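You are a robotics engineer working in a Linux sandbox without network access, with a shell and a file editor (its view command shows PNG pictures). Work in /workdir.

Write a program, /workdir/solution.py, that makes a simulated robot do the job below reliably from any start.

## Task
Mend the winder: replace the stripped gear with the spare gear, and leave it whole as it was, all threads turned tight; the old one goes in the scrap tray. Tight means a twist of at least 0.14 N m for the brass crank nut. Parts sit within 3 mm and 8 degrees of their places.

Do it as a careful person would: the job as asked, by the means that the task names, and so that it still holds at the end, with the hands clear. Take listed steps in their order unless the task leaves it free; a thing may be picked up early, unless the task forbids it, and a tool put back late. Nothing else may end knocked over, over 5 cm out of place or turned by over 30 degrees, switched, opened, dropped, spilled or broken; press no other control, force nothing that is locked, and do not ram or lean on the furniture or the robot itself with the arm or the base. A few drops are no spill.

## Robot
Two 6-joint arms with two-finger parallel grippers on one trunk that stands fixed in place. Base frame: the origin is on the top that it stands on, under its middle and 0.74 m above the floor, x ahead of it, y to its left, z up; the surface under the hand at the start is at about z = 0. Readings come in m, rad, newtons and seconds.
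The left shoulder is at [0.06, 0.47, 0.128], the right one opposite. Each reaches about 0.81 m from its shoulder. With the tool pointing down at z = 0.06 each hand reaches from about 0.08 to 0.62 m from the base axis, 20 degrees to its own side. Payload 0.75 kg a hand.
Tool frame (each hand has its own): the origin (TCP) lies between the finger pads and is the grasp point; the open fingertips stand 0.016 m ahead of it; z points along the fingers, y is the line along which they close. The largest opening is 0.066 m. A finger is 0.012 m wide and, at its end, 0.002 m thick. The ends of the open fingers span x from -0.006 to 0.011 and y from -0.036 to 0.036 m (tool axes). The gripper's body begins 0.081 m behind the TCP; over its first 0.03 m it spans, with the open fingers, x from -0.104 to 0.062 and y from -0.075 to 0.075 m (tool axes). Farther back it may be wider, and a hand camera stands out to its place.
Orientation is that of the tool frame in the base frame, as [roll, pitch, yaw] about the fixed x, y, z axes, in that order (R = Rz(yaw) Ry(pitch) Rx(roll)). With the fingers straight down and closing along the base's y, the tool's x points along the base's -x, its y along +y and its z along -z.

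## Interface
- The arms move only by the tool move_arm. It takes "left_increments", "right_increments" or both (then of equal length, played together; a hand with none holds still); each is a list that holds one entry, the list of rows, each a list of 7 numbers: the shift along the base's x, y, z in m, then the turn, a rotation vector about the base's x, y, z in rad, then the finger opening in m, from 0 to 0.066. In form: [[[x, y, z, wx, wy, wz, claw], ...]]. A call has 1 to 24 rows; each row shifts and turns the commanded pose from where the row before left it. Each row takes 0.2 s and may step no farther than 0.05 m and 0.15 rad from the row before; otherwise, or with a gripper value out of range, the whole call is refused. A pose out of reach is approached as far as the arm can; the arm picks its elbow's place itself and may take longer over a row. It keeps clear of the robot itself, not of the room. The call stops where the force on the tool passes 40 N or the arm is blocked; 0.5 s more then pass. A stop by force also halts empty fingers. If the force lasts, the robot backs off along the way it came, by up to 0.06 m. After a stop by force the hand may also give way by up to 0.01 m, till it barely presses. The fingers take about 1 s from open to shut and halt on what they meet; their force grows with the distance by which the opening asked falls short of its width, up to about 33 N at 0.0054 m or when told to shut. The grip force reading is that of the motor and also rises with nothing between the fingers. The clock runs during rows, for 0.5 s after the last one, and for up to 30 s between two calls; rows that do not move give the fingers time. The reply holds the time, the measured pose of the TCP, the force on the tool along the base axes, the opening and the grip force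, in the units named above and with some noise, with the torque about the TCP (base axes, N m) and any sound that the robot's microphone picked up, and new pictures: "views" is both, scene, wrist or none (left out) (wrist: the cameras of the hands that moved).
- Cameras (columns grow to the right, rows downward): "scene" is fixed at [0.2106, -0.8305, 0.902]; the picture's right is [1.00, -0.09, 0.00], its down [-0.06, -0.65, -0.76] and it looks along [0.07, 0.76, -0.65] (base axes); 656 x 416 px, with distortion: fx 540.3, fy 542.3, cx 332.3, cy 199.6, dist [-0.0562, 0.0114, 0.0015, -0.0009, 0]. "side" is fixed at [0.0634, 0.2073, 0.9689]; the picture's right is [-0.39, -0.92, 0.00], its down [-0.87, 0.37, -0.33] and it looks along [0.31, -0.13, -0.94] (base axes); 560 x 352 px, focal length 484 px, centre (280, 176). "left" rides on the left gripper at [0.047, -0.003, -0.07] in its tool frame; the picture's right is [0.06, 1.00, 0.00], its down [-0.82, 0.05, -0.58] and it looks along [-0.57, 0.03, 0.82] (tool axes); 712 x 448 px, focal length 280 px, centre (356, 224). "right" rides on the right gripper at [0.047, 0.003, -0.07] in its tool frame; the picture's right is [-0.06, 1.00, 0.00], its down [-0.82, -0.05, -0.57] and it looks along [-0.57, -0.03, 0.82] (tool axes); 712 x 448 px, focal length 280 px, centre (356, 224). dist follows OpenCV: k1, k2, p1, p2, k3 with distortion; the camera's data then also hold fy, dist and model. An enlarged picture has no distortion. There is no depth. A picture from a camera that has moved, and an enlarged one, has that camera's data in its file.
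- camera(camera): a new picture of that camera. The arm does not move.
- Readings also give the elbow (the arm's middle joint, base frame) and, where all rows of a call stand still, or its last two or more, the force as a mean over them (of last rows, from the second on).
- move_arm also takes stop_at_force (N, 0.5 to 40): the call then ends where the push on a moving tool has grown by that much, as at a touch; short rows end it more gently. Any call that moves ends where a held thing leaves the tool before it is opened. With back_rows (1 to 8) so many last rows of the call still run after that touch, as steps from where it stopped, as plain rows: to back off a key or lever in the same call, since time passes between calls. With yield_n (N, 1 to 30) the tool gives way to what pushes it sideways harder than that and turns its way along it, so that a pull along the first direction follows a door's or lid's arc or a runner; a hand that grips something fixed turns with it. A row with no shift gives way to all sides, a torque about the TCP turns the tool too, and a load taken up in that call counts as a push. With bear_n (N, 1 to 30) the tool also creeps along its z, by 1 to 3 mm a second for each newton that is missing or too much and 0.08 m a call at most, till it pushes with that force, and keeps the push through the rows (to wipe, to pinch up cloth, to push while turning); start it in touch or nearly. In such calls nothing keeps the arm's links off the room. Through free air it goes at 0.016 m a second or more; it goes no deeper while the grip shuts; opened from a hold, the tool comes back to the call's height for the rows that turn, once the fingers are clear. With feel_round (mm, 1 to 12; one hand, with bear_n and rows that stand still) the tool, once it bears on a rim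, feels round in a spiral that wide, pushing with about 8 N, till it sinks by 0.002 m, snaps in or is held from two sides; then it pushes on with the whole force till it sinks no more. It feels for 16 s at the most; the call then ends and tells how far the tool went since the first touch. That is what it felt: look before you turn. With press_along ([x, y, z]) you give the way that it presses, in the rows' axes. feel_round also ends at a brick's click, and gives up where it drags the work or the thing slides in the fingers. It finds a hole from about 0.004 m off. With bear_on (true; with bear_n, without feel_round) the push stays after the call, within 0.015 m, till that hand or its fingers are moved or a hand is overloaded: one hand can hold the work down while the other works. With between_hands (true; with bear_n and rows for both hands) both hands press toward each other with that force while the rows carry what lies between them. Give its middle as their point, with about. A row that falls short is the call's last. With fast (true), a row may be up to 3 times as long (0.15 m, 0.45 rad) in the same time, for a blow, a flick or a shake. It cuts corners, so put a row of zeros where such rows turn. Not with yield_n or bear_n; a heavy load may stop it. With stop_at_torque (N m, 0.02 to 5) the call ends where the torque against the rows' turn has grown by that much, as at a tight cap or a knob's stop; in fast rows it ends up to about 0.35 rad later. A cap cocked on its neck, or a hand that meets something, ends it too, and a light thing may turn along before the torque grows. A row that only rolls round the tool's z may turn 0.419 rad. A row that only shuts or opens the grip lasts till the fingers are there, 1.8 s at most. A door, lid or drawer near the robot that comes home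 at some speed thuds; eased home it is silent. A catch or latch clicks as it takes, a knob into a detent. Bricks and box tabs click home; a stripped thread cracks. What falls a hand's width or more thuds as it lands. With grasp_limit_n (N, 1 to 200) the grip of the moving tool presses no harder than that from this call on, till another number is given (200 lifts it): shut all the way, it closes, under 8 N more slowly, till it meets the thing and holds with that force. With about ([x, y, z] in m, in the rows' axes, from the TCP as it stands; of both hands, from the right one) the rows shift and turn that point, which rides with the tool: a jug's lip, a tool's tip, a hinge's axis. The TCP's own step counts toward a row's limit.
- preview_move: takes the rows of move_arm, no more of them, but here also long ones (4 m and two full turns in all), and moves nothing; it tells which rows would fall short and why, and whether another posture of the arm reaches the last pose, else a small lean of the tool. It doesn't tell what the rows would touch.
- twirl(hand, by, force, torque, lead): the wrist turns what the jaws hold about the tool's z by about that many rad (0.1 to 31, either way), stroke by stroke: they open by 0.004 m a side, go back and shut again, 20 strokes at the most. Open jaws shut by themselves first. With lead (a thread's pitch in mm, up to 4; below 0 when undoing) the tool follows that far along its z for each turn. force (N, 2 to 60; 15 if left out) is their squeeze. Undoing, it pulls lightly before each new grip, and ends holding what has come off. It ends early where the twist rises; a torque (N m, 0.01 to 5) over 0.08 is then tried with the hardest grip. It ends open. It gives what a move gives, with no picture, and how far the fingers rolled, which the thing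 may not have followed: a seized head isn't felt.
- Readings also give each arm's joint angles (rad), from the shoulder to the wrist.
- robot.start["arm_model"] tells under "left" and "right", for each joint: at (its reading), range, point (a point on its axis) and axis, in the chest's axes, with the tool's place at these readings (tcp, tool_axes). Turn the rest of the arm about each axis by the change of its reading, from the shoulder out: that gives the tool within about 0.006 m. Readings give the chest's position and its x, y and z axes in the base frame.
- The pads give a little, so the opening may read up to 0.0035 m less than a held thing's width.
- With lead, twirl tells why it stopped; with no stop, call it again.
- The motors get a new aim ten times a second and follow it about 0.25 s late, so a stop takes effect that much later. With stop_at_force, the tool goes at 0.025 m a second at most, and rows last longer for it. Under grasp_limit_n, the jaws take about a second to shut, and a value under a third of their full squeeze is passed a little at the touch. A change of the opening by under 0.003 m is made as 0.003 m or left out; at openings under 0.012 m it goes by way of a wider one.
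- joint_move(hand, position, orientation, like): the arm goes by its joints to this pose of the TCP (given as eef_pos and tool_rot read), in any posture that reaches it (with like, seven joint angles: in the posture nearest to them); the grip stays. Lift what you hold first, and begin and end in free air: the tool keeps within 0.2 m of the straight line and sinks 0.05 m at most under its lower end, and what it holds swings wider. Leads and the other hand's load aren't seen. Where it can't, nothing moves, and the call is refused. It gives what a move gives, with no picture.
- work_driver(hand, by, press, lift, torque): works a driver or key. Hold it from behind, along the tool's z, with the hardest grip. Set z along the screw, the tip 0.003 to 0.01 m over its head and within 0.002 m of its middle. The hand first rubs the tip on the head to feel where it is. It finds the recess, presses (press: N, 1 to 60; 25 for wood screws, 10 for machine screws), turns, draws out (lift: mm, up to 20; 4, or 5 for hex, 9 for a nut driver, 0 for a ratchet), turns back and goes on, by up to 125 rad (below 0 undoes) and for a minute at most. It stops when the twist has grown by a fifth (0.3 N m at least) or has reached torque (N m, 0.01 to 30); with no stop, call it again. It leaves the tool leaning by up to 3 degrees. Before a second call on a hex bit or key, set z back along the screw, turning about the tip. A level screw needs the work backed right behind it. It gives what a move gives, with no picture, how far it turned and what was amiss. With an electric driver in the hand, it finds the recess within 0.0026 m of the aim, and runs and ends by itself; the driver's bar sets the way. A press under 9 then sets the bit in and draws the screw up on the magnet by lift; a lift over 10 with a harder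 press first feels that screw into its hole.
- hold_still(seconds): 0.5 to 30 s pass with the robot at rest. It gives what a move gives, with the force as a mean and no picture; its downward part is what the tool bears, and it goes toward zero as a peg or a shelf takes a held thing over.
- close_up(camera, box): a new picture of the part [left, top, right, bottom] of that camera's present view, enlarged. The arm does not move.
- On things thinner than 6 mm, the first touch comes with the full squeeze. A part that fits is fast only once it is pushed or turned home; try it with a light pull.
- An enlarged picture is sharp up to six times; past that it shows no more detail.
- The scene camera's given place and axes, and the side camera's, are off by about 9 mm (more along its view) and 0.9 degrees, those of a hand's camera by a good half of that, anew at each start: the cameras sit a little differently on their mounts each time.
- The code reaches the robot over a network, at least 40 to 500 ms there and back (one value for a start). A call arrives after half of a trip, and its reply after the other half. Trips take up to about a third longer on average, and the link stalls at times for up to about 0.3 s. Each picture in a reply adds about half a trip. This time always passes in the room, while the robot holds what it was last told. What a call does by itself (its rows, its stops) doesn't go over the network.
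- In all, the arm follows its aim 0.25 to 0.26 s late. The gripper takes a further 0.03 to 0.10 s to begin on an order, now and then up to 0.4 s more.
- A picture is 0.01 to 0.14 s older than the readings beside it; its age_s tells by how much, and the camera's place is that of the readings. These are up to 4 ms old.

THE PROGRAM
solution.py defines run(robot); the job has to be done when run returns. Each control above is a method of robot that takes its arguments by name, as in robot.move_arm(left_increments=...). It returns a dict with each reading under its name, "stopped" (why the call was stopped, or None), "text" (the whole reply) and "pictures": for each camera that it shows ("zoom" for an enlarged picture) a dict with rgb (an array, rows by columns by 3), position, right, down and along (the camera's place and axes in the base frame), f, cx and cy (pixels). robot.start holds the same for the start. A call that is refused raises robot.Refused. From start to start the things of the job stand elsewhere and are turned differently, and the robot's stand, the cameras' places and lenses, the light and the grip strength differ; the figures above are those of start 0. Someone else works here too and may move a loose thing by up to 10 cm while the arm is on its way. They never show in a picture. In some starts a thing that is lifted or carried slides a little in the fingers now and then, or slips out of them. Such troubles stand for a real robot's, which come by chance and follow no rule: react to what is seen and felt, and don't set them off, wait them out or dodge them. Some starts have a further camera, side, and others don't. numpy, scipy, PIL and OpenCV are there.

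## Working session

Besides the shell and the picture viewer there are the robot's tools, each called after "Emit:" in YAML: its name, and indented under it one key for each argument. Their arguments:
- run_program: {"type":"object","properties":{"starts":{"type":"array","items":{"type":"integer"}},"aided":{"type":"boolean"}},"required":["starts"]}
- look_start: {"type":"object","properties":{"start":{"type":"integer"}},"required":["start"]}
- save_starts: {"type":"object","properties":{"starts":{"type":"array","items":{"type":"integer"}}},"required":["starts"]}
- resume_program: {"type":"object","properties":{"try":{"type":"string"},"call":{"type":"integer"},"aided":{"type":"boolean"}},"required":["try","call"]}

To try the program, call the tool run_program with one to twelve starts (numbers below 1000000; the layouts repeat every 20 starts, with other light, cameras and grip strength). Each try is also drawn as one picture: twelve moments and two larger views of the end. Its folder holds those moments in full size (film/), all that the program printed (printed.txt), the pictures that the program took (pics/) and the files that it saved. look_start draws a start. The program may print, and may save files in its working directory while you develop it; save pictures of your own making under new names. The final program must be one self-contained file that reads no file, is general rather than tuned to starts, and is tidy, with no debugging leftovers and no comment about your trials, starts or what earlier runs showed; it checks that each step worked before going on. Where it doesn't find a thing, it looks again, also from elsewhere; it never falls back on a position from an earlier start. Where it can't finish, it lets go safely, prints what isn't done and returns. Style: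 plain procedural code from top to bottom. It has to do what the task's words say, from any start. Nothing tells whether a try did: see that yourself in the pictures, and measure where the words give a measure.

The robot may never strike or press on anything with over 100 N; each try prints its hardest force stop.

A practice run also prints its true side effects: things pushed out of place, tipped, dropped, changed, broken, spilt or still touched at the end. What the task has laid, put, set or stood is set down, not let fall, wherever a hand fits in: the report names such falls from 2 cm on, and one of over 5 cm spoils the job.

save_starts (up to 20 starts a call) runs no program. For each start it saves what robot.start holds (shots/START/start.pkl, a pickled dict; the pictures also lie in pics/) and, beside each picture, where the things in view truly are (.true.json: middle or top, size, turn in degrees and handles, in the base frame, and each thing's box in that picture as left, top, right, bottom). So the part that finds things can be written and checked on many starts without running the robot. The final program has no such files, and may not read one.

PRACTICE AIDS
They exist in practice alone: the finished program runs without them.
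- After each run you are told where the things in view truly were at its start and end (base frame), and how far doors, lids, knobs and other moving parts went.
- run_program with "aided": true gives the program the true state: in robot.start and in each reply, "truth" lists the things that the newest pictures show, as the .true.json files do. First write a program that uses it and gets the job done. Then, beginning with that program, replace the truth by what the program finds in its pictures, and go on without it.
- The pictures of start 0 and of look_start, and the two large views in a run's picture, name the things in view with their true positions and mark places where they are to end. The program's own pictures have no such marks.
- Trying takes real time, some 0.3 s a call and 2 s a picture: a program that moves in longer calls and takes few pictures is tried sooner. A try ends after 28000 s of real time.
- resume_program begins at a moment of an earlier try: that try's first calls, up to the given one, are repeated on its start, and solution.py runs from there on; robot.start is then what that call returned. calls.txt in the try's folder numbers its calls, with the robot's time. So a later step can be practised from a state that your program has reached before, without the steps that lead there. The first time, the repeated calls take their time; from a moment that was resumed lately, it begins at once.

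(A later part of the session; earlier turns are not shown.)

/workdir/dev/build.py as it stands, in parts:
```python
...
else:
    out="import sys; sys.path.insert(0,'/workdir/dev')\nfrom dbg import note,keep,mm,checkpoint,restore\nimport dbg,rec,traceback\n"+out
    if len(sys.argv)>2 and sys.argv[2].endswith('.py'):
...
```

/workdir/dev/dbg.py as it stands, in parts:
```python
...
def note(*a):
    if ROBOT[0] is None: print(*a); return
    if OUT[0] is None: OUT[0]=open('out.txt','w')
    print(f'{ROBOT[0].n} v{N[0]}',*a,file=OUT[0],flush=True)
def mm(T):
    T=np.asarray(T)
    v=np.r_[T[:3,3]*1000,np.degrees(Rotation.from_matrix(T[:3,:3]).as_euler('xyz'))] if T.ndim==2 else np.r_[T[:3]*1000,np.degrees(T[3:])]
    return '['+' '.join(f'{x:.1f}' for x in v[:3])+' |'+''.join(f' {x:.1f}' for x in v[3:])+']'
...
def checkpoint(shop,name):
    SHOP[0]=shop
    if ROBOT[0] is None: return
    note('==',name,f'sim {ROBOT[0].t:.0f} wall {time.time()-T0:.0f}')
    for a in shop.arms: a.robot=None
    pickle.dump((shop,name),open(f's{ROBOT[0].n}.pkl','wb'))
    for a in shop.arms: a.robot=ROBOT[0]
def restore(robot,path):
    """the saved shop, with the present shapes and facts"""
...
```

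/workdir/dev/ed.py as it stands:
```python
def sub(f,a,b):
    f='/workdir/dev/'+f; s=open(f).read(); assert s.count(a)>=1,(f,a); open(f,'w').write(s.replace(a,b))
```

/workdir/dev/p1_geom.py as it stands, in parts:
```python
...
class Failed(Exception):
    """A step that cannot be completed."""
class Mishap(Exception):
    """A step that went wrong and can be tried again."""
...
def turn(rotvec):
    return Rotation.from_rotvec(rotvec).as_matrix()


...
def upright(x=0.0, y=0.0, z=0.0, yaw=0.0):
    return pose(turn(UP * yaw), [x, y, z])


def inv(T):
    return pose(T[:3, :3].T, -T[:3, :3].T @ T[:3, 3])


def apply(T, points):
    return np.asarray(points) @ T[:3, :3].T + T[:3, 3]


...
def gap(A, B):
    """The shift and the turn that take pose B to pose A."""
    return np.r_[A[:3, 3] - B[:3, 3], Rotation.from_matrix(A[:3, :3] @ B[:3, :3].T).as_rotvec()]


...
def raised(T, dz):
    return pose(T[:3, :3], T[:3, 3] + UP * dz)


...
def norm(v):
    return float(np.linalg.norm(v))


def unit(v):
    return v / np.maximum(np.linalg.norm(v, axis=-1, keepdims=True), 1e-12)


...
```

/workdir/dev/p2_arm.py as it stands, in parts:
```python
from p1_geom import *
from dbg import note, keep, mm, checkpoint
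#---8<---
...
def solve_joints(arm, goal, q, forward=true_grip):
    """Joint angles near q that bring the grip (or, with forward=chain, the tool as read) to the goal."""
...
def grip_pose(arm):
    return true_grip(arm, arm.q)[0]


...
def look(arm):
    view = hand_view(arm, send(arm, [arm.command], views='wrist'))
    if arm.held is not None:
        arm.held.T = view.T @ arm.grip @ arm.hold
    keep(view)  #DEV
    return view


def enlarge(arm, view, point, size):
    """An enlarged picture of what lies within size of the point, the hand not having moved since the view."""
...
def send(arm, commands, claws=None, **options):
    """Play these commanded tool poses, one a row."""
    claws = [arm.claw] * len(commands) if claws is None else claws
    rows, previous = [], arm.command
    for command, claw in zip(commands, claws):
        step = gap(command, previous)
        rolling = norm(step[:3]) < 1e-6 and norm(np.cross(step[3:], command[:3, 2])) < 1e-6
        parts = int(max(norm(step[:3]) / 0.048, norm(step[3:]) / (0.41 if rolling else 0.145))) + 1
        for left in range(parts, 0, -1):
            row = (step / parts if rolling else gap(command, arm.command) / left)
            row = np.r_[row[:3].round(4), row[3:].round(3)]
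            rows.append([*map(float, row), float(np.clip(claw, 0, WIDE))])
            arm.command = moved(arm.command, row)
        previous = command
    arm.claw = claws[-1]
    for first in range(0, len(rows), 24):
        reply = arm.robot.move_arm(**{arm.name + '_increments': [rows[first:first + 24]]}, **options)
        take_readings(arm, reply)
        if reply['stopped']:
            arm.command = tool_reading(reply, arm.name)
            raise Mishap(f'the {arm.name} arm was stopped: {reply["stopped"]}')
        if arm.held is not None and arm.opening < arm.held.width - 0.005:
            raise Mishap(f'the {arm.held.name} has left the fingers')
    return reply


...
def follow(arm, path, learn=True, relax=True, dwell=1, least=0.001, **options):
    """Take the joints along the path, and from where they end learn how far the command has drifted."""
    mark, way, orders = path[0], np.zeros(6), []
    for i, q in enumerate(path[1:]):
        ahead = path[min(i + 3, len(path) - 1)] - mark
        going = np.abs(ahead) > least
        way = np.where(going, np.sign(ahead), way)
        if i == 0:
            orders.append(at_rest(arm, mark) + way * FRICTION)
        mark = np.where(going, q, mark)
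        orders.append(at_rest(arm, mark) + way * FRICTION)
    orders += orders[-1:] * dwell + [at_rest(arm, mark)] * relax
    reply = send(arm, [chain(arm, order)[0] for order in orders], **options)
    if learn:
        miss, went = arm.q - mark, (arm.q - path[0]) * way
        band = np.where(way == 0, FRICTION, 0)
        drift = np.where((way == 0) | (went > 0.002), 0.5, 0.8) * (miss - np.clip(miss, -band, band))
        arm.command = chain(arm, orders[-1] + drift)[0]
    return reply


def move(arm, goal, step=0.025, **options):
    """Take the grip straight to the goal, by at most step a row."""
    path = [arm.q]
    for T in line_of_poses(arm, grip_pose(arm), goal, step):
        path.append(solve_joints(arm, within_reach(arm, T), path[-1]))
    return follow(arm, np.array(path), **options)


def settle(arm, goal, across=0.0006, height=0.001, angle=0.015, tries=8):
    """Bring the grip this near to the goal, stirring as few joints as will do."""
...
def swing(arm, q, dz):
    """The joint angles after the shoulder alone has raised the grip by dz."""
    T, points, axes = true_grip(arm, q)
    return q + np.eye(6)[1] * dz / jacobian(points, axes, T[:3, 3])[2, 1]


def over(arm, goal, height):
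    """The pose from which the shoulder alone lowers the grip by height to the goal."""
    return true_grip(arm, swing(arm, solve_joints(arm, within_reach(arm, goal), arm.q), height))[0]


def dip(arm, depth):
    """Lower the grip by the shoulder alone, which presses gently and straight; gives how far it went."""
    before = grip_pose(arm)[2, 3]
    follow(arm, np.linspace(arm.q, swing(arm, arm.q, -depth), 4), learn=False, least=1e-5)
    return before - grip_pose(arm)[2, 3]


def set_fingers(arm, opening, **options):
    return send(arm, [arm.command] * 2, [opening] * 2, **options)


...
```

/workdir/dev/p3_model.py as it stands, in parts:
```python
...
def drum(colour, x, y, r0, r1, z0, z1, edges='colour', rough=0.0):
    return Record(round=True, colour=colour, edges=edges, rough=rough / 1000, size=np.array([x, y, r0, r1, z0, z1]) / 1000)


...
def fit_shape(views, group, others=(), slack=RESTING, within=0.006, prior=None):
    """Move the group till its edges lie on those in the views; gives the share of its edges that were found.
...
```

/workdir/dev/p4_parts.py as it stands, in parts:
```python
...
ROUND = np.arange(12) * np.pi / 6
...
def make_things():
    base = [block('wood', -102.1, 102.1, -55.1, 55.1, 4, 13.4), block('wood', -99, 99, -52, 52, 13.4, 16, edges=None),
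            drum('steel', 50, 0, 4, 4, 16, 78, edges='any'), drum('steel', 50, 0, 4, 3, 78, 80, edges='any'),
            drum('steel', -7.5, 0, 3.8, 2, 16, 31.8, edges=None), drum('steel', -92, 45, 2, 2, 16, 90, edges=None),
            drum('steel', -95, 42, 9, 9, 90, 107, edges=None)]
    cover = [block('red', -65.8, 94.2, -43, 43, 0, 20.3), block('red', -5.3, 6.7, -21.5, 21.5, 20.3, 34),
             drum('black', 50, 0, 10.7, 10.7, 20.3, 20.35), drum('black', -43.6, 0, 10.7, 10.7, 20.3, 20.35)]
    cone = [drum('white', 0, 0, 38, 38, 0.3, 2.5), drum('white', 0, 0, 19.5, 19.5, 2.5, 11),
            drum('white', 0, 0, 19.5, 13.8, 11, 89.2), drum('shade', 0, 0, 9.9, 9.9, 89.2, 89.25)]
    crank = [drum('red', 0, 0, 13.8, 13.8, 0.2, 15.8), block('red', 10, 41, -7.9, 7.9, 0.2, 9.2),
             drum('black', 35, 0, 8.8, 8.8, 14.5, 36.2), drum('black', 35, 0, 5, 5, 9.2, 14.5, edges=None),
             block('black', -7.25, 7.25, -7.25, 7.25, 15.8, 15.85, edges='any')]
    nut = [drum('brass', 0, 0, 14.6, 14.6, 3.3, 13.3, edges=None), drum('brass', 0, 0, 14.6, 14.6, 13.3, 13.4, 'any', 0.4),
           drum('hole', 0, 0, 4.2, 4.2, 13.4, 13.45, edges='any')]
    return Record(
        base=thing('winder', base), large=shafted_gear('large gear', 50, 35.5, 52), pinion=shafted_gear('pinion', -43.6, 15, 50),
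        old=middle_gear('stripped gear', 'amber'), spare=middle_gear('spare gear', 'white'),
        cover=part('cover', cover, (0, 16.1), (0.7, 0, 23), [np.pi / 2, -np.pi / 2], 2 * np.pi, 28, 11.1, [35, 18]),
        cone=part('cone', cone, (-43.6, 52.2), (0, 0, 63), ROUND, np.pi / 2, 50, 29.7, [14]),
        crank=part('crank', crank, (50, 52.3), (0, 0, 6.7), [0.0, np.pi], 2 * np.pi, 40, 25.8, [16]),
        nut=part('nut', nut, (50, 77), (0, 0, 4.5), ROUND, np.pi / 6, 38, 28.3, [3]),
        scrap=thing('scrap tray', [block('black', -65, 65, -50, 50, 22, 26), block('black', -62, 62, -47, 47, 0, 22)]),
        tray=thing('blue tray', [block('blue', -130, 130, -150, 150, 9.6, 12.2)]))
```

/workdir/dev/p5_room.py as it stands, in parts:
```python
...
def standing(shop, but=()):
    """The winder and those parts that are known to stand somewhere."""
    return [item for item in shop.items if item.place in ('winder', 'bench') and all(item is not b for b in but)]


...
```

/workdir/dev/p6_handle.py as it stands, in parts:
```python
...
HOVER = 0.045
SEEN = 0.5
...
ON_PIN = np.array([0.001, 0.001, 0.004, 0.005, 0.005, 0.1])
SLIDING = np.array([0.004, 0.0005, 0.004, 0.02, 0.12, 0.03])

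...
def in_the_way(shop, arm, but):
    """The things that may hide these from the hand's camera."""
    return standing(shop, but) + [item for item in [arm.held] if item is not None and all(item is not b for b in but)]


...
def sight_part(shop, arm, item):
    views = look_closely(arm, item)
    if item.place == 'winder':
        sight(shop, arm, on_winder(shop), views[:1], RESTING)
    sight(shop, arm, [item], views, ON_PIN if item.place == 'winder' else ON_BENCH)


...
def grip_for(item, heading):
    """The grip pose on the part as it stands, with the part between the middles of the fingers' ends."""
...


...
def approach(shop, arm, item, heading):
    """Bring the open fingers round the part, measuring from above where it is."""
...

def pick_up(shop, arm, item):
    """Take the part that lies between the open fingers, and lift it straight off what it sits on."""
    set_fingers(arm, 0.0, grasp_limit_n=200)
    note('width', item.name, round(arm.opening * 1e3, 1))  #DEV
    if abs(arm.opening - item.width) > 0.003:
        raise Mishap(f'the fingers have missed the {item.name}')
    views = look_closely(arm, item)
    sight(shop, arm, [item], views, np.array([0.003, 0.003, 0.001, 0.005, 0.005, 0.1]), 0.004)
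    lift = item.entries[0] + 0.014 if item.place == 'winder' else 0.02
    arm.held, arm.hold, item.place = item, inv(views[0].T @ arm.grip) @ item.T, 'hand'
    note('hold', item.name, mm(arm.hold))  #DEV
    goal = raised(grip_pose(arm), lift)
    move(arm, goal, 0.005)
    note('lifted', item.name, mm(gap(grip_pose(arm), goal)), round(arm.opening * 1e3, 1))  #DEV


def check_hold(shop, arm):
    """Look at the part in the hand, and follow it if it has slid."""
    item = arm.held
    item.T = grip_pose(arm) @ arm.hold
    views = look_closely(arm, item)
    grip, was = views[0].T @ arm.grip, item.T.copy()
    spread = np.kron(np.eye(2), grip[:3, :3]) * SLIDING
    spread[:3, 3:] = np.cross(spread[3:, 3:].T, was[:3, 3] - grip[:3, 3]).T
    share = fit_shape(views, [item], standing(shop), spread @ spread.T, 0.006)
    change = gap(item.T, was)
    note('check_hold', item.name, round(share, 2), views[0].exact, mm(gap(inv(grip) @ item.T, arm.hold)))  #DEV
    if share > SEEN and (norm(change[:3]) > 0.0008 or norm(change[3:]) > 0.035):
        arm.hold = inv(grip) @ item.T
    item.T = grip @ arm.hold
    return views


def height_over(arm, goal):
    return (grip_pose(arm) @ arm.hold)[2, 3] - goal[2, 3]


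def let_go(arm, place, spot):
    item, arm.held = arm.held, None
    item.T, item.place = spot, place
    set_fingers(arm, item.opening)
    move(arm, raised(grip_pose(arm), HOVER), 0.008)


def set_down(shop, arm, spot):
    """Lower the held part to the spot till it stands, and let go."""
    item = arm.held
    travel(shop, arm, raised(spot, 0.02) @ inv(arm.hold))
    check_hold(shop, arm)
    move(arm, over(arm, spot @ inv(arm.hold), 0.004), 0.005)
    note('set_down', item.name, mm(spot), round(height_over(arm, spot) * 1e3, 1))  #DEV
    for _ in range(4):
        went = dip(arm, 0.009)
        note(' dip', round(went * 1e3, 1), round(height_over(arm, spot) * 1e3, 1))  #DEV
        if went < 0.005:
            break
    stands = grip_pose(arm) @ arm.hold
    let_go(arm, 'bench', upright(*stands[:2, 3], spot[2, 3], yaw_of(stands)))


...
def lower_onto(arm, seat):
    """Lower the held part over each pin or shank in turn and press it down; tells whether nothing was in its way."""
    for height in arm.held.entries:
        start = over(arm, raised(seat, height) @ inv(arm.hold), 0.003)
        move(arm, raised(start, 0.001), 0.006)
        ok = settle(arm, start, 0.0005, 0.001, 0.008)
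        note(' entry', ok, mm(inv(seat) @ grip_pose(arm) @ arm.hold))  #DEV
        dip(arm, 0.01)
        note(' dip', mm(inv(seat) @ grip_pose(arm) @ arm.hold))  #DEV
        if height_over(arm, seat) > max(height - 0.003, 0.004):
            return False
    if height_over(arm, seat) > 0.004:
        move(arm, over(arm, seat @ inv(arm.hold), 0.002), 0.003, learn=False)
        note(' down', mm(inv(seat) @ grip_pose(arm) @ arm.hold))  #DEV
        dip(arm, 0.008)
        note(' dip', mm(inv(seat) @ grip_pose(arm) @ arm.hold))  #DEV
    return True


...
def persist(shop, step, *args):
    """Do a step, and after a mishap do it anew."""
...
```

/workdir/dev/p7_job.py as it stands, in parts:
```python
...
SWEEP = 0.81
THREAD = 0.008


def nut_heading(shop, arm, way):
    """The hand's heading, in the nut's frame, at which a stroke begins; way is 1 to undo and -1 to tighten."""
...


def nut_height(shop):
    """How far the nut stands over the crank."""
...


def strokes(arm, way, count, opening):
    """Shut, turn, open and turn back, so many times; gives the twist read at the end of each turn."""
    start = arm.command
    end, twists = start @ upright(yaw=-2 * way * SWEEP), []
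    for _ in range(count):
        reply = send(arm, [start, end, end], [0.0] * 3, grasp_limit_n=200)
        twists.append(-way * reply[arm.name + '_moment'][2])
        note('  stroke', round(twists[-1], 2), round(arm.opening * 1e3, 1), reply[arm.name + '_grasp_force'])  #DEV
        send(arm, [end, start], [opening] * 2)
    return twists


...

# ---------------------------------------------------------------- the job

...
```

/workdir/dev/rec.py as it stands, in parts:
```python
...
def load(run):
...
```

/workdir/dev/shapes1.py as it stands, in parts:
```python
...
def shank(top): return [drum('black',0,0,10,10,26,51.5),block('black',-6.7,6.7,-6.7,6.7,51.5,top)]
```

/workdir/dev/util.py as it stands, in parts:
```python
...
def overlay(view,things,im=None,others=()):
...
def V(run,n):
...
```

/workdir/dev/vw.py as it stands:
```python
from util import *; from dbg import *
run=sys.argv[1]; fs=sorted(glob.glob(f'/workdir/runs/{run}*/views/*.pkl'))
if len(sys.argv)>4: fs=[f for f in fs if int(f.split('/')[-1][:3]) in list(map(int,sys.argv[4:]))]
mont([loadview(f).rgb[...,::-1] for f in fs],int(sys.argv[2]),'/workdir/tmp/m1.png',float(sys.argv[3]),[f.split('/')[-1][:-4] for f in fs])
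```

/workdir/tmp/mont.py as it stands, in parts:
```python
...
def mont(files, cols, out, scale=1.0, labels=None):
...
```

```bash
cd /workdir/dev; python3 - <<'EOF'
from ed import sub
sub('p4_parts.py',"drum('brass', 0, 0, 14.6, 14.6, 3.3, 13.3, edges=None), drum('brass', 0, 0, 14.6, 14.6, 13.3, 13.4, 'any', 0.4)","drum('brass', 0, 0, 14.7, 14.7, 3.3, 13.9, edges=None), drum('brass', 0, 0, 14.7, 14.7, 13.9, 14, 'any', 0.4)")
sub('p4_parts.py',"drum('hole', 0, 0, 4.2, 4.2, 13.4, 13.45, edges='any')","drum('hole', 0, 0, 4.2, 4.2, 14, 14.05, edges='any')")
EOF
cat > x1.py <<'EOF'

def run(robot):
    robot=rec.Rec(robot,132); shop,_=restore(robot,'/workdir/runs/021_start14/s132.pkl'); arm=shop.arms[0]; c=shop.crank
    def rel(): return mm(inv(shop.base.T)@grip_pose(arm))
    def cover_lift(tag):
        v=look(arm); z=enlarge(arm,v,apply(shop.base.T,[0.05,0,0.075]),0.025); was=shop.cover.T.copy()
        s=fit_shape([v],[shop.cover],standing(shop,[shop.cover]),np.array([.003,.003,.005,.1,.1,.05]),0.006)
        note(tag,rel(),'cover',round(s,2),mm(inv(was)@shop.cover.T)); shop.cover.T=was
    approach(shop,arm,c,0.0)
    for name,grip,dy,wig in (('plain',200,0,None),('plain',200,0.001,None),('plain',200,-0.001,None),('light',8,0.001,None),('light',8,-0.001,None),('wigx',200,0.001,0),('wigy',200,0.001,1)):
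        sight_part(shop,arm,c); g=grip_for(c,0.0)@upright(y=dy); settle(arm,g)
        note('TRIAL',name,dy,rel()); set_fingers(arm,0,grasp_limit_n=grip); note(' shut',rel(),arm.opening)
        g=grip_pose(arm)
        if wig is None:
            move(arm,raised(g,0.016),0.005)
        else:
            path=[arm.q]
            for k in range(1,9):
                d=np.zeros(3); d[wig]=0.0015*(-1)**((k+1)//2)*(k<8)
                path.append(solve_joints(arm,raised(g@upright(*d),0.002*k),path[-1]))
            follow(arm,np.array(path))
        cover_lift(' up')
        move(arm,raised(g,0.001),0.004); set_fingers(arm,c.opening); note(' down',rel())
    move(arm,raised(grip_pose(arm),HOVER),0.008); checkpoint(shop,'fit the nut')
    persist(shop,mount,arm,shop.nut); checkpoint(shop,'tighten the nut')
    approach(shop,arm,shop.nut,nut_heading(shop,arm,-1)); checkpoint(shop,'x')
    for k in range(2):
        strokes(arm,-1,2,0.038); sight_part(shop,arm,shop.nut)
EOF
python3 build.py dev x1.py
```

```text
1520 lines
```

Emit:
resume_program:
  try: "021_start14"
  call: 132

```text
start 14: the program ran to its end; ended at 529 s after 135 calls; force stops 0; side effects: none; picture: runs/022_start14/film.png
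truly, at the start (base frame, m): wool winder base middle [0.24, 0.133, 0.05], turned -90.0 degrees; large black gear middle [0.24, 0.083, 0.042], turned -90.0 degrees; spare gear middle [0.208, -0.076, 0.013], turned -61.0 degrees; red gear cover middle [0.24, 0.119, 0.033], turned -90.0 degrees; white winding cone middle [0.24, 0.177, 0.097], turned -90.0 degrees; red crank middle [0.24, 0.067, 0.071], turned -90.0 degrees; brass crank nut middle [0.24, 0.083, 0.076], turned -90.0 degrees; winder scrap top [0.415, -0.106, 0.004], turned -105.0 degrees; yellow t-shirt middle [0.3, -0.43, 0.04], its own corners (two of the hem, then the upper outer ends) [[0.287, -0.46, 0.012], [0.296, -0.402, 0.007], [0.271, -0.344, 0.006], [0.354, -0.48, 0.006]], the middle of its top edge [0.304, -0.387, 0.051], 17% lying open; cream sewing basket middle [0.402, -0.422, 0.028], turned -90.0 degrees; pink t-shirt middle [0.503, -0.425, 0.037], its own corners (two of the hem, then the upper outer ends) [[0.459, -0.426, 0.006], [0.504, -0.439, 0.006], [0.553, -0.503, 0.006], [0.495, -0.322, 0.009]], the middle of its top edge [0.553, -0.396, 0.007], 20% lying open; blue tray middle [0.314, 0.448, 0.007], turned -95.0 degrees; wool winder leaflet middle [0.607, 0.155, 0.133], turned -90.0 degrees
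truly, at the end (base frame, m): wool winder base middle [0.239, 0.133, 0.05], turned -91.0 degrees; large black gear middle [0.238, 0.084, 0.042], turned -90.0 degrees; spare gear middle [0.208, -0.076, 0.013], turned -61.0 degrees; red gear cover middle [0.238, 0.119, 0.033], turned -91.0 degrees; white winding cone middle [0.24, 0.177, 0.097], turned -91.0 degrees; red crank middle [0.238, 0.068, 0.071], turned -90.0 degrees; brass crank nut middle [0.238, 0.083, 0.082], turned -176.0 degrees; winder scrap top [0.415, -0.106, 0.004], turned -105.0 degrees; yellow spares tray middle [0.208, -0.076, 0.007], turned -61.0 degrees; yellow corner tile middle [0.01, 0.11, 0.012], turned -91.0 degrees; yellow t-shirt middle [0.3, -0.43, 0.04], its own corners (two of the hem, then the upper outer ends) [[0.287, -0.46, 0.012], [0.296, -0.402, 0.007], [0.271, -0.344, 0.006], [0.354, -0.48, 0.006]], the middle of its top edge [0.304, -0.387, 0.051], 17% lying open; scrap tray middle [0.415, -0.106, 0.013], turned -105.0 degrees; cream sewing basket middle [0.402, -0.422, 0.028], turned -90.0 degrees; wool winder leaflet middle [0.607, 0.155, 0.133], turned -90.0 degrees; pink t-shirt middle [0.503, -0.425, 0.037], its own corners (two of the hem, then the upper outer ends) [[0.459, -0.426, 0.006], [0.504, -0.439, 0.006], [0.553, -0.503, 0.006], [0.495, -0.322, 0.009]], the middle of its top edge [0.553, -0.396, 0.007], 20% lying open; blue tray middle [0.314, 0.448, 0.007], turned -95.0 degrees
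```

```bash
cd /workdir; grep -v "sight winder" runs/022_start14/out.txt | cut -c1-170; cd dev; python3 vw.py 022 4 0.46 6 10 14 18 22 26 30 5; python3 -c "
from rec import load; import numpy as np
L=load('022')
for n,name,kw,r in L[-14:]:
    print(n,name,len(kw['left_increments'][0]) if name=='move_arm' else '',r.get('time_s'),round(r['wall'],1))
"
```

```text
138 v2 sight crank 0.91 True [238.5 80.9 51.6 | 0.1 0.2 -91.2] d [-0.1 -0.3 -0.7 | 0.2 -0.1 0.1]
143 v2 approach crank 0 True [0.5 -0.1 -0.8 | 0.1 -0.1 -0.0]
145 v4 sight crank 0.77 True [238.7 81.1 51.7 | 0.2 0.3 -91.2] d [-0.0 0.2 0.1 | 0.1 -0.1 -0.0]
145 v4 TRIAL plain 0 [51.8 0.2 57.4 | 179.7 -0.3 -179.9]
146 v4  shut [51.8 0.3 57.6 | 179.7 -0.3 180.0] 0.0258
149 v6  up [51.3 0.3 71.0 | 179.6 -0.7 -179.9] cover 0.89 [-0.0 -0.1 0.1 | 0.1 0.2 0.3]
151 v6  down [53.5 -0.5 62.4 | 179.7 0.1 180.0]
153 v8 sight crank 0.78 True [238.8 80.8 51.8 | 0.3 0.4 -91.2] d [0.1 0.0 0.1 | 0.1 -0.1 -0.1]
158 v8 TRIAL plain 0.001 [52.1 0.9 58.0 | 179.5 -0.5 180.0]
159 v8  shut [52.3 0.7 58.0 | 179.5 -0.5 180.0] 0.0258
162 v10  up [51.8 0.2 70.9 | 179.8 -0.9 -180.0] cover 0.9 [-0.3 0.0 0.1 | 0.2 0.2 0.2]
164 v10  down [52.7 0.9 62.0 | 179.4 -0.2 -179.9]
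166 v12 sight crank 0.81 True [239.5 81.0 52.0 | 0.2 0.6 -91.0] d [0.4 0.2 0.1 | 0.2 0.1 -0.6]
170 v12 TRIAL plain -0.001 [51.8 -1.0 58.7 | 179.9 -0.5 179.5]
171 v12  shut [51.9 -0.6 59.0 | 179.8 -0.5 179.5] 0.0258
174 v14  up [51.4 -0.8 70.2 | 180.0 -0.8 179.6] cover 0.89 [-0.4 0.4 0.1 | 0.2 0.0 -0.6]
176 v14  down [52.3 0.0 64.0 | 179.5 -0.1 179.6]
178 v16 sight crank 0.8 True [238.9 80.9 52.0 | 0.2 0.7 -90.9] d [-0.3 -0.0 0.1 | 0.2 -0.1 0.7]
179 v16 TRIAL light 0.001 [51.2 1.2 59.1 | 179.6 -0.7 -179.8]
180 v16  shut [51.3 0.8 59.0 | 179.6 -0.7 -179.8] 0.0267
183 v18  up [51.4 0.8 70.4 | 179.8 -1.4 -179.8] cover 0.89 [-0.4 0.1 0.1 | 0.2 0.1 0.0]
185 v18  down [51.9 0.8 63.1 | 179.4 -0.4 -179.9]
187 v20 sight crank 0.96 True [239.5 80.4 51.7 | 0.1 1.1 -90.5] d [0.3 -0.4 -0.4 | 0.4 0.2 -0.4]
190 v20 TRIAL light -0.001 [51.5 -0.5 58.1 | -179.9 -0.9 179.7]
191 v20  shut [51.6 0.1 58.2 | 180.0 -0.9 179.7] 0.0267
194 v22  up [51.1 -0.5 71.0 | -180.0 -1.3 179.6] cover 0.91 [-0.5 0.5 0.0 | 0.2 -0.0 -0.7]
196 v22  down [53.1 0.8 62.0 | 179.7 -0.6 179.6]
198 v24 sight crank 0.87 True [239.4 79.4 54.5 | 0.0 1.3 -90.6] d [-0.0 -1.1 2.8 | 0.2 0.1 0.1]
198 v24 TRIAL wigx 0.001 [53.1 0.8 62.0 | 179.7 -0.6 179.8]
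199 v24  shut [53.3 0.4 62.1 | 179.7 -0.6 179.8] 0.0258
202 v26  up [52.0 1.8 73.2 | 179.8 -1.1 179.8] cover 0.9 [-0.5 0.4 0.2 | 0.2 0.1 -0.5]
204 v26  down [53.8 0.9 67.7 | 179.4 -0.3 179.7]
206 v28 sight crank 0.68 True [239.3 80.5 57.2 | -0.2 1.4 -90.4] d [-0.1 0.7 2.7 | 0.1 0.2 0.1]
208 v28 TRIAL wigy 0.001 [52.0 0.9 63.7 | -179.8 -1.5 179.9]
209 v28  shut [52.2 0.3 63.6 | -179.8 -1.5 179.9] 0.0258
212 v30  up [51.7 -0.5 74.8 | -179.7 -1.7 179.9] cover 0.91 [-0.1 0.5 0.0 | 0.4 -0.1 -0.7]
214 v30  down [54.6 1.4 70.4 | -179.9 -0.8 179.9]
215 v30 == fit the nut sim 439 wall 709
220 v32 sight nut 0.97 True [275.9 522.4 6.1 | 0.0 0.0 119.9] d [-0.0 1.4 1.1 | -0.0 -0.0 0.0]
224 v32 approach nut 150 True [0.1 0.2 -0.1 | -0.2 0.0 -0.1]
225 v32 width nut 28.3
227 v34 sight nut 0.84 False [275.4 523.0 6.6 | -0.0 0.0 119.9] d [-0.5 0.6 0.5 | -0.0 -0.0 0.0]
227 v34 hold nut [2.1 -0.0 3.8 | 179.7 0.2 -30.2]
228 v34 lifted nut [-0.4 0.2 -0.2 | 0.0 0.1 -0.1] 28.3
233 v36 check_hold nut 0.9 True [0.7 -0.1 -0.8 | -0.0 1.0 -0.0]
235 v36  entry True [-0.5 0.4 5.8 | -0.0 0.5 0.0]
236 v36  dip [0.5 -0.1 3.4 | -0.1 0.2 -0.0]
238 v38 check_hold nut 0.93 True [0.5 -0.0 0.4 | 0.0 3.2 -0.0]
238 v38 seated? nut [1.2 -0.3 2.1 | -1.6 -2.6 0.1]
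242 v40 sight nut 0.96 True [238.7 81.6 77.5 | 0.0 0.0 119.1] d [-0.1 0.2 0.5 | -0.0 -0.0 -0.0]
242 v40 after nut [-0.1 0.2 0.5 | -0.0 -0.0 -150.0]
242 v40 == tighten the nut sim 479 wall 772
246 v42 sight nut 0.94 True [238.5 81.9 77.3 | 0.0 0.0 -91.2] d [-0.2 -0.1 -0.2 | 0.0 -0.0 -0.0]
255 v42 approach nut 46 True [-0.4 0.2 -0.5 | -0.0 0.1 -0.1]
255 v42 == x sim 498 wall 792
256 v42   stroke 0.03 28.3 32.7
258 v42   stroke 0.03 28.3 32.2
261 v44 sight nut 0.92 True [238.2 81.7 76.7 | 0.0 -0.0 -91.1] d [-0.3 -0.0 -0.6 | -0.0 -0.0 -0.0]
262 v44   stroke 0.07 28.1 32.1
264 v44   stroke 0.07 28.1 31.9
267 v46 sight nut 0.93 True [238.2 81.8 76.1 | 0.0 -0.0 -91.1] d [-0.0 0.1 -0.6 | -0.0 0.0 -0.0]
254 move_arm 4 496.6 1.2
255 move_arm 4 498.0 1.3
256 move_arm 14 501.6 8.2
257 move_arm 13 505.1 3.9
258 move_arm 14 508.7 7.6
259 move_arm 13 512.1 3.5
260 move_arm 1 512.9 1.6
261 close_up  None 0.9
262 move_arm 14 517.1 7.5
263 move_arm 13 520.5 4.3
264 move_arm 14 524.3 8.9
265 move_arm 13 527.6 3.3
266 move_arm 1 528.4 1.8
267 close_up  None 1.2
```

View /workdir/tmp/m1.png

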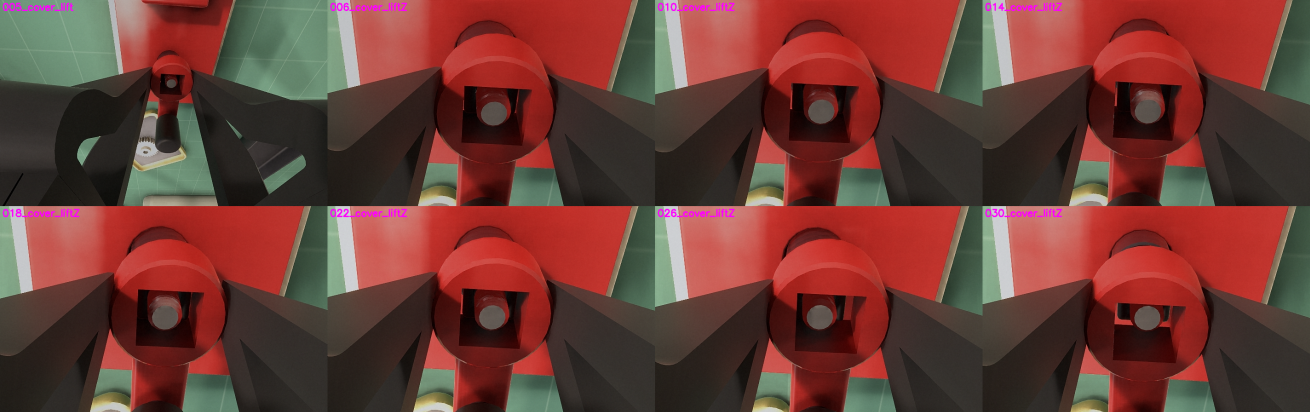

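```bash
cd /workdir/dev; cat > ov.py <<'EOF'
"""ov.py RUN cols scale names(comma) nums... : overlay the believed poses as of the NEXT kept view (after the fit) ; 'fit' refits"""
from p7_job import *
from util import *; from dbg import *
run,cols,scale,names=sys.argv[1:5]; ims=[]; t=make_things()
for n in map(int,sys.argv[5:]):
    v=V(run,n)
    for k,(T,p) in v.things.items(): getattr(t,k).T=T.copy(); getattr(t,k).place=p
    its=[getattr(t,k) for k in names.split(',') if k!='none']
    oth=[x for k,x in vars(t).items() if x.place and k not in('scrap','tray') and all(x is not i for i in its)]
    for it in its:
        was=it.T.copy(); s=fit_shape([v],[it],oth+[i for i in its if i is not it],np.array([.003,.003,.003,.02,.02,.1])); print(n,it.name,round(s,2),mm(gap(it.T,was)),mm(inv(v.T@v.grip)@it.T))
    ims.append(overlay(v,its,others=oth))
mont(ims,int(cols),'/workdir/tmp/m1.png',float(scale),sys.argv[5:])
EOF
python3 ov.py 022 3 0.62 nut 32 34 36 38 40 44; python3 - <<'EOF'
from p7_job import *
import pickle
shop,_=pickle.load(open('/workdir/runs/021_start14/s132.pkl','rb')); a=shop.arms[0]; c=a.command
print(np.abs(c[:3,:3].T@c[:3,:3]-np.eye(3)).max(), norm(np.cross(gap(c@upright(yaw=1.62),c)[3:],c[:3,2])))
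EOF
```

```text
32 nut 0.96 [0.0 1.4 1.4 | -0.1 0.0 0.0] [2.0 -3.2 50.5 | -179.7 -0.1 -29.9]
34 nut 0.86 [-0.6 0.9 1.1 | 0.1 -0.0 0.0] [2.4 -0.1 3.3 | 179.7 0.3 -30.2]
36 nut 0.86 [-0.1 0.5 0.8 | 0.1 0.0 -0.0] [2.6 -0.2 3.0 | 179.8 0.3 -30.1]
38 nut 0.86 [-0.1 -0.1 -0.5 | 0.3 -0.0 0.0] [2.6 -0.1 3.4 | 179.1 1.2 -30.2]
40 nut 0.95 [-0.0 0.5 0.7 | -0.0 0.0 0.0] [1.6 0.3 45.1 | 179.4 0.5 -30.2]
44 nut 0.89 [-0.6 -0.1 -0.1 | -0.0 -0.0 0.0] [0.1 -0.2 3.9 | 180.0 0.1 -134.1]
4.7449999999615855e-05 3.347718810177994e-06
```

View /workdir/tmp/m1.png

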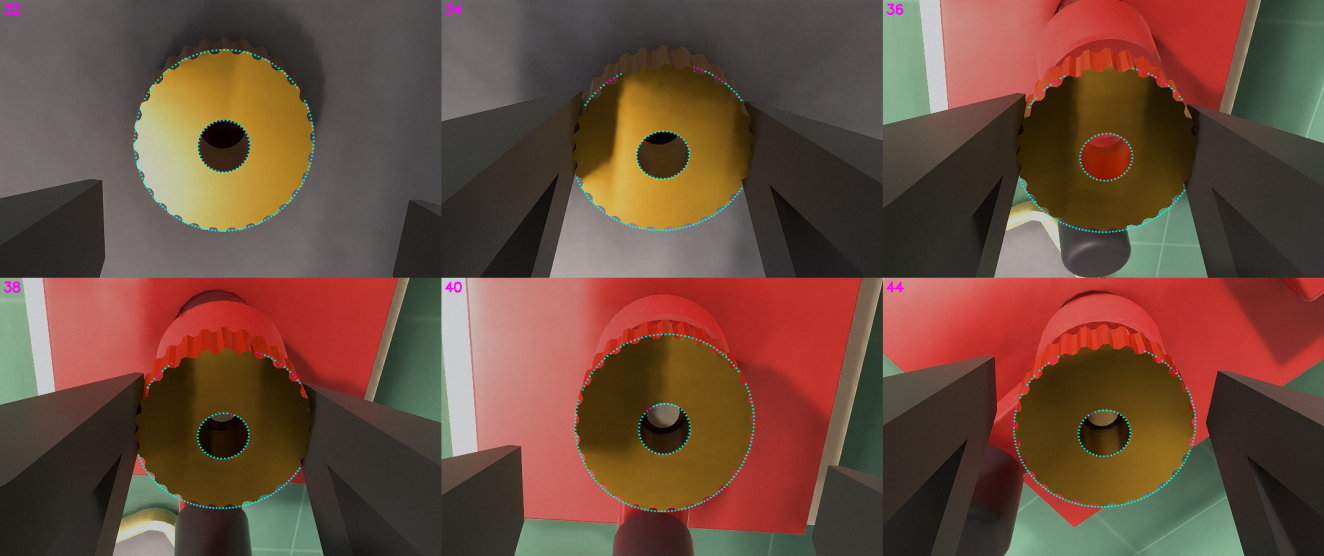

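```bash
cd /workdir/dev; python3 - <<'EOF'
from ed import sub
sub('p4_parts.py',"3.3, 13.9, edges=None), drum('brass', 0, 0, 14.7, 14.7, 13.9, 14, 'any', 0.4)","3.9, 14.5, edges=None), drum('brass', 0, 0, 14.7, 14.7, 14.5, 14.6, 'any', 0.4)")
sub('p4_parts.py',"4.2, 4.2, 14, 14.05,","4.2, 4.2, 14.6, 14.65,")
sub('p4_parts.py',"(50, 77), (0, 0, 4.5), ROUND, np.pi / 6, 38, 28.3, [3])","(50, 76.6), (0, 0, 5), ROUND, np.pi / 6, 38, 28.3, [3.4])")
sub('p2_arm.py',"norm(np.cross(step[3:], command[:3, 2])) < 1e-6","norm(np.cross(step[3:], command[:3, 2])) < 1e-4")
sub('p2_arm.py','''def dip(arm, depth):
    """Lower the grip by the shoulder alone, which presses gently and straight; gives how far it went."""
    before = grip_pose(arm)[2, 3]
    follow(arm, np.linspace(arm.q, swing(arm, arm.q, -depth), 4), learn=False, least=1e-5)
    return before - grip_pose(arm)[2, 3]
''','''def dip(arm, angle=0.022):
    """Lower the grip by the shoulder alone, which presses gently and straight; tells whether it went."""
    before, step = arm.q, unit(swing(arm, arm.q, -0.01) - arm.q) * angle
    follow(arm, np.linspace(before, before + step, 4), learn=False, least=1e-5)
    note('  dip', angle, round((arm.q - before) @ step / angle ** 2, 2), round(grip_pose(arm)[2, 3] * 1e3, 1))  #DEV
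    return (arm.q - before) @ step > 0.3 * angle ** 2
''')
sub('p2_arm.py',"    if learn:\n        miss, went","    stat(arm, path, mark, way, learn, relax, dwell)  #DEV\n    if learn:\n        miss, went")
sub('p2_arm.py',"from dbg import note, keep, mm, checkpoint","from dbg import note, keep, mm, checkpoint, stat")
sub('build.py',"checkpoint,restore","checkpoint,restore,stat")
open('dbg.py','a').write('''
def stat(arm,path,mark,way,learn,relax,dwell):
    if ROBOT[0] is None: return
    import inspect
    with open('stat.pkl','ab') as f: pickle.dump(dict(n=ROBOT[0].n,arm=arm.name,q0=path[0],rows=len(path),mark=mark,way=way,q=arm.q,learn=learn,relax=relax,dwell=dwell,held=arm.held and arm.held.name,by=[x.function for x in inspect.stack(0)[2:5]]),f)
''')
sub('p6_handle.py','''    lift = item.entries[0] + 0.014 if item.place == 'winder' else 0.02
    arm.held, arm.hold, item.place = item, inv(views[0].T @ arm.grip) @ item.T, 'hand'
    note('hold', item.name, mm(arm.hold))  #DEV
    goal = raised(grip_pose(arm), lift)
    move(arm, goal, 0.005)
    note('lifted', item.name, mm(gap(grip_pose(arm), goal)), round(arm.opening * 1e3, 1))  #DEV
''','''    mounted, start, stood = item.place == 'winder', grip_pose(arm), item.T
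    arm.held, arm.hold, item.place = item, inv(views[0].T @ arm.grip) @ item.T, 'hand'
    note('hold', item.name, mm(arm.hold))  #DEV
    move(arm, raised(start, 0.02 + mounted * item.entries[0]), 0.005)
    note('lifted', item.name, mm(gap(grip_pose(arm), start)), round(arm.opening * 1e3, 1))  #DEV
    if mounted and shop.cover.place == 'winder' and cover_is_lifted(shop, arm):
        move(arm, start, 0.004, learn=False)
        dip(arm)
        let_go(arm, 'winder', stood)
        raise Mishap(f'the {item.name} has stuck')
''')
sub('p6_handle.py','''def pick_up(shop, arm, item):''','''def cover_is_lifted(shop, arm):
    """Whether the cover has come up with a part that should have slid off its shank."""
    cover, was = shop.cover, shop.cover.T
    share = fit_shape([look(arm)], [cover], in_the_way(shop, arm, [cover]), ASKEW, 0.008)
    change, cover.T = gap(cover.T, was), was
    note('cover lifted?', round(share, 2), mm(change))  #DEV
    return share < 0.4 or change[2] > 0.002 or norm(change[3:5]) > 0.03


def pick_up(shop, arm, item):''')
sub('p6_handle.py',"SLIDING =","ASKEW = np.array([0.003, 0.003, 0.005, 0.1, 0.1, 0.05])\nFIXED = np.full(6, 1e-6)\nSLIDING =")
sub('p6_handle.py','''    share = fit_shape(views, [item], standing(shop), spread @ spread.T, 0.006)
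    change = gap(item.T, was)
    note('check_hold', item.name, round(share, 2), views[0].exact, mm(gap(inv(grip) @ item.T, arm.hold)))  #DEV
    if share > SEEN and (norm(change[:3]) > 0.0008 or norm(change[3:]) > 0.035):
''','''    unmoved = fit_shape(views, [item], standing(shop), FIXED)
    share = fit_shape(views, [item], standing(shop), spread @ spread.T)
    note('check_hold', item.name, round(unmoved, 2), round(share, 2), views[0].exact, mm(gap(inv(grip) @ item.T, arm.hold)))  #DEV
    if share > max(SEEN, unmoved + 0.1):
''')
sub('p6_handle.py','''    for _ in range(4):
        went = dip(arm, 0.009)
        note(' dip', round(went * 1e3, 1), round(height_over(arm, spot) * 1e3, 1))  #DEV
        if went < 0.005:
            break
''','''    press_down(arm)
    note(' stands', round(height_over(arm, spot) * 1e3, 1))  #DEV
''')
sub('p6_handle.py','''def let_go(arm''','''def press_down(arm, angle=0.022):
    for _ in range(5):
        if not dip(arm, angle):
            return


def let_go(arm''')
sub('p6_handle.py','''        dip(arm, 0.01)
        note(' dip', mm(inv(seat) @ grip_pose(arm) @ arm.hold))  #DEV
        if height_over(arm, seat) > max(height - 0.003, 0.004):
            return False
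    if height_over(arm, seat) > 0.004:
        move(arm, over(arm, seat @ inv(arm.hold), 0.002), 0.003, learn=False)
        note(' down', mm(inv(seat) @ grip_pose(arm) @ arm.hold))  #DEV
        dip(arm, 0.008)
        note(' dip', mm(inv(seat) @ grip_pose(arm) @ arm.hold))  #DEV
    return True
''','''        while height_over(arm, seat) > max(height - 0.004, 0.001):
            if not dip(arm) and height_over(arm, seat) > max(height - 0.004, 0.0018):
                note(' blocked', mm(inv(seat) @ grip_pose(arm) @ arm.hold))  #DEV
                return False
            if height_over(arm, seat) < 0.0018:
                break
        note(' in', mm(inv(seat) @ grip_pose(arm) @ arm.hold))  #DEV
    if height_over(arm, seat) > 0.004:
        move(arm, over(arm, seat @ inv(arm.hold), 0.002), 0.003, learn=False)
        note(' down', mm(inv(seat) @ grip_pose(arm) @ arm.hold))  #DEV
    press_down(arm, 0.028)
    note(' pressed', mm(inv(seat) @ grip_pose(arm) @ arm.hold))  #DEV
    return True
''')
sub('p6_handle.py','''        while height_over(arm, seat) > max(height - 0.004, 0.001):
            if not dip(arm) and height_over(arm, seat) > max(height - 0.004, 0.0018):
                note(' blocked', mm(inv(seat) @ grip_pose(arm) @ arm.hold))  #DEV
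                return False
            if height_over(arm, seat) < 0.0018:
                break
''','''        going = True
        while height_over(arm, seat) > max(height - 0.004, 0.0018):
            if not going:
                note(' blocked', mm(inv(seat) @ grip_pose(arm) @ arm.hold))  #DEV
                return False
            going = dip(arm)
''')
s=open('p7_job.py').read()
a=s.index('def strokes'); b=s.index('# ---------------------------------------------------------------- the job')
s=s[:a]+'''def stroke(arm, way, opening):
    """Shut, turn, open and turn back; gives the twist read at the end of the turn."""
    start = arm.command
    end = start @ upright(yaw=-2 * way * SWEEP)
    reply = send(arm, [start, end], [0.0] * 2, grasp_limit_n=200)
    note('  stroke', -way * reply[arm.name + '_moment'][2], round(arm.opening * 1e3, 1), reply[arm.name + '_grasp_force'], round(arm.q[5], 3))  #DEV
    send(arm, [end, start], [opening] * 2)
    return -way * reply[arm.name + '_moment'][2]


def undo_nut(shop, arm):
    nut = shop.nut
    heading = nut_heading(shop, arm, 1)
    approach(shop, arm, nut, heading)
    for _ in range(12):
        needed = max(2, int((THREAD - nut_height(shop)) / STROKE) + 3)
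        for _ in range(min(needed, 5)):
            stroke(arm, 1, nut.opening)
        sight_part(shop, arm, nut)
        note('nut height', round(nut_height(shop) * 1e3, 2))  #DEV
        settle(arm, grip_for(nut, heading))
        if needed <= 5 and nut_height(shop) > THREAD - 0.0015:
            return
    raise Failed('the nut does not come undone')


def tighten_nut(shop, arm):
    nut = shop.nut
    heading = nut_heading(shop, arm, -1)
    approach(shop, arm, nut, heading)
    for _ in range(12):
        for _ in range(5):
            tight = stroke(arm, -1, nut.opening) > 0.22
            if tight:
                break
        sight_part(shop, arm, nut)
        note('nut height', round(nut_height(shop) * 1e3, 2))  #DEV
        if tight and nut_height(shop) < 0.0015:
            move(arm, raised(grip_pose(arm), HOVER), 0.008)
            return
        settle(arm, grip_for(nut, heading))
    raise Failed('the nut does not come tight')


'''+s[b:]
s=s.replace("THREAD = 0.008\n","THREAD = 0.008\nSTROKE = 0.00125 * SWEEP / np.pi\n")
s=s.replace("-way * reply[arm.name + '_moment'][2]","-way * reply[arm.name + '_moment'][2]")
open('p7_job.py','w').write(s)
EOF
grep -n "stroke " ../runs/021_start14/out.txt | head -3; python3 build.py dev
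```

```text
9:35 v10   stroke 0.01 28.3 31.9
10:37 v10   stroke 0.05 28.3 32.0
11:39 v10   stroke 0.15 28.1 31.9
1522 lines
```

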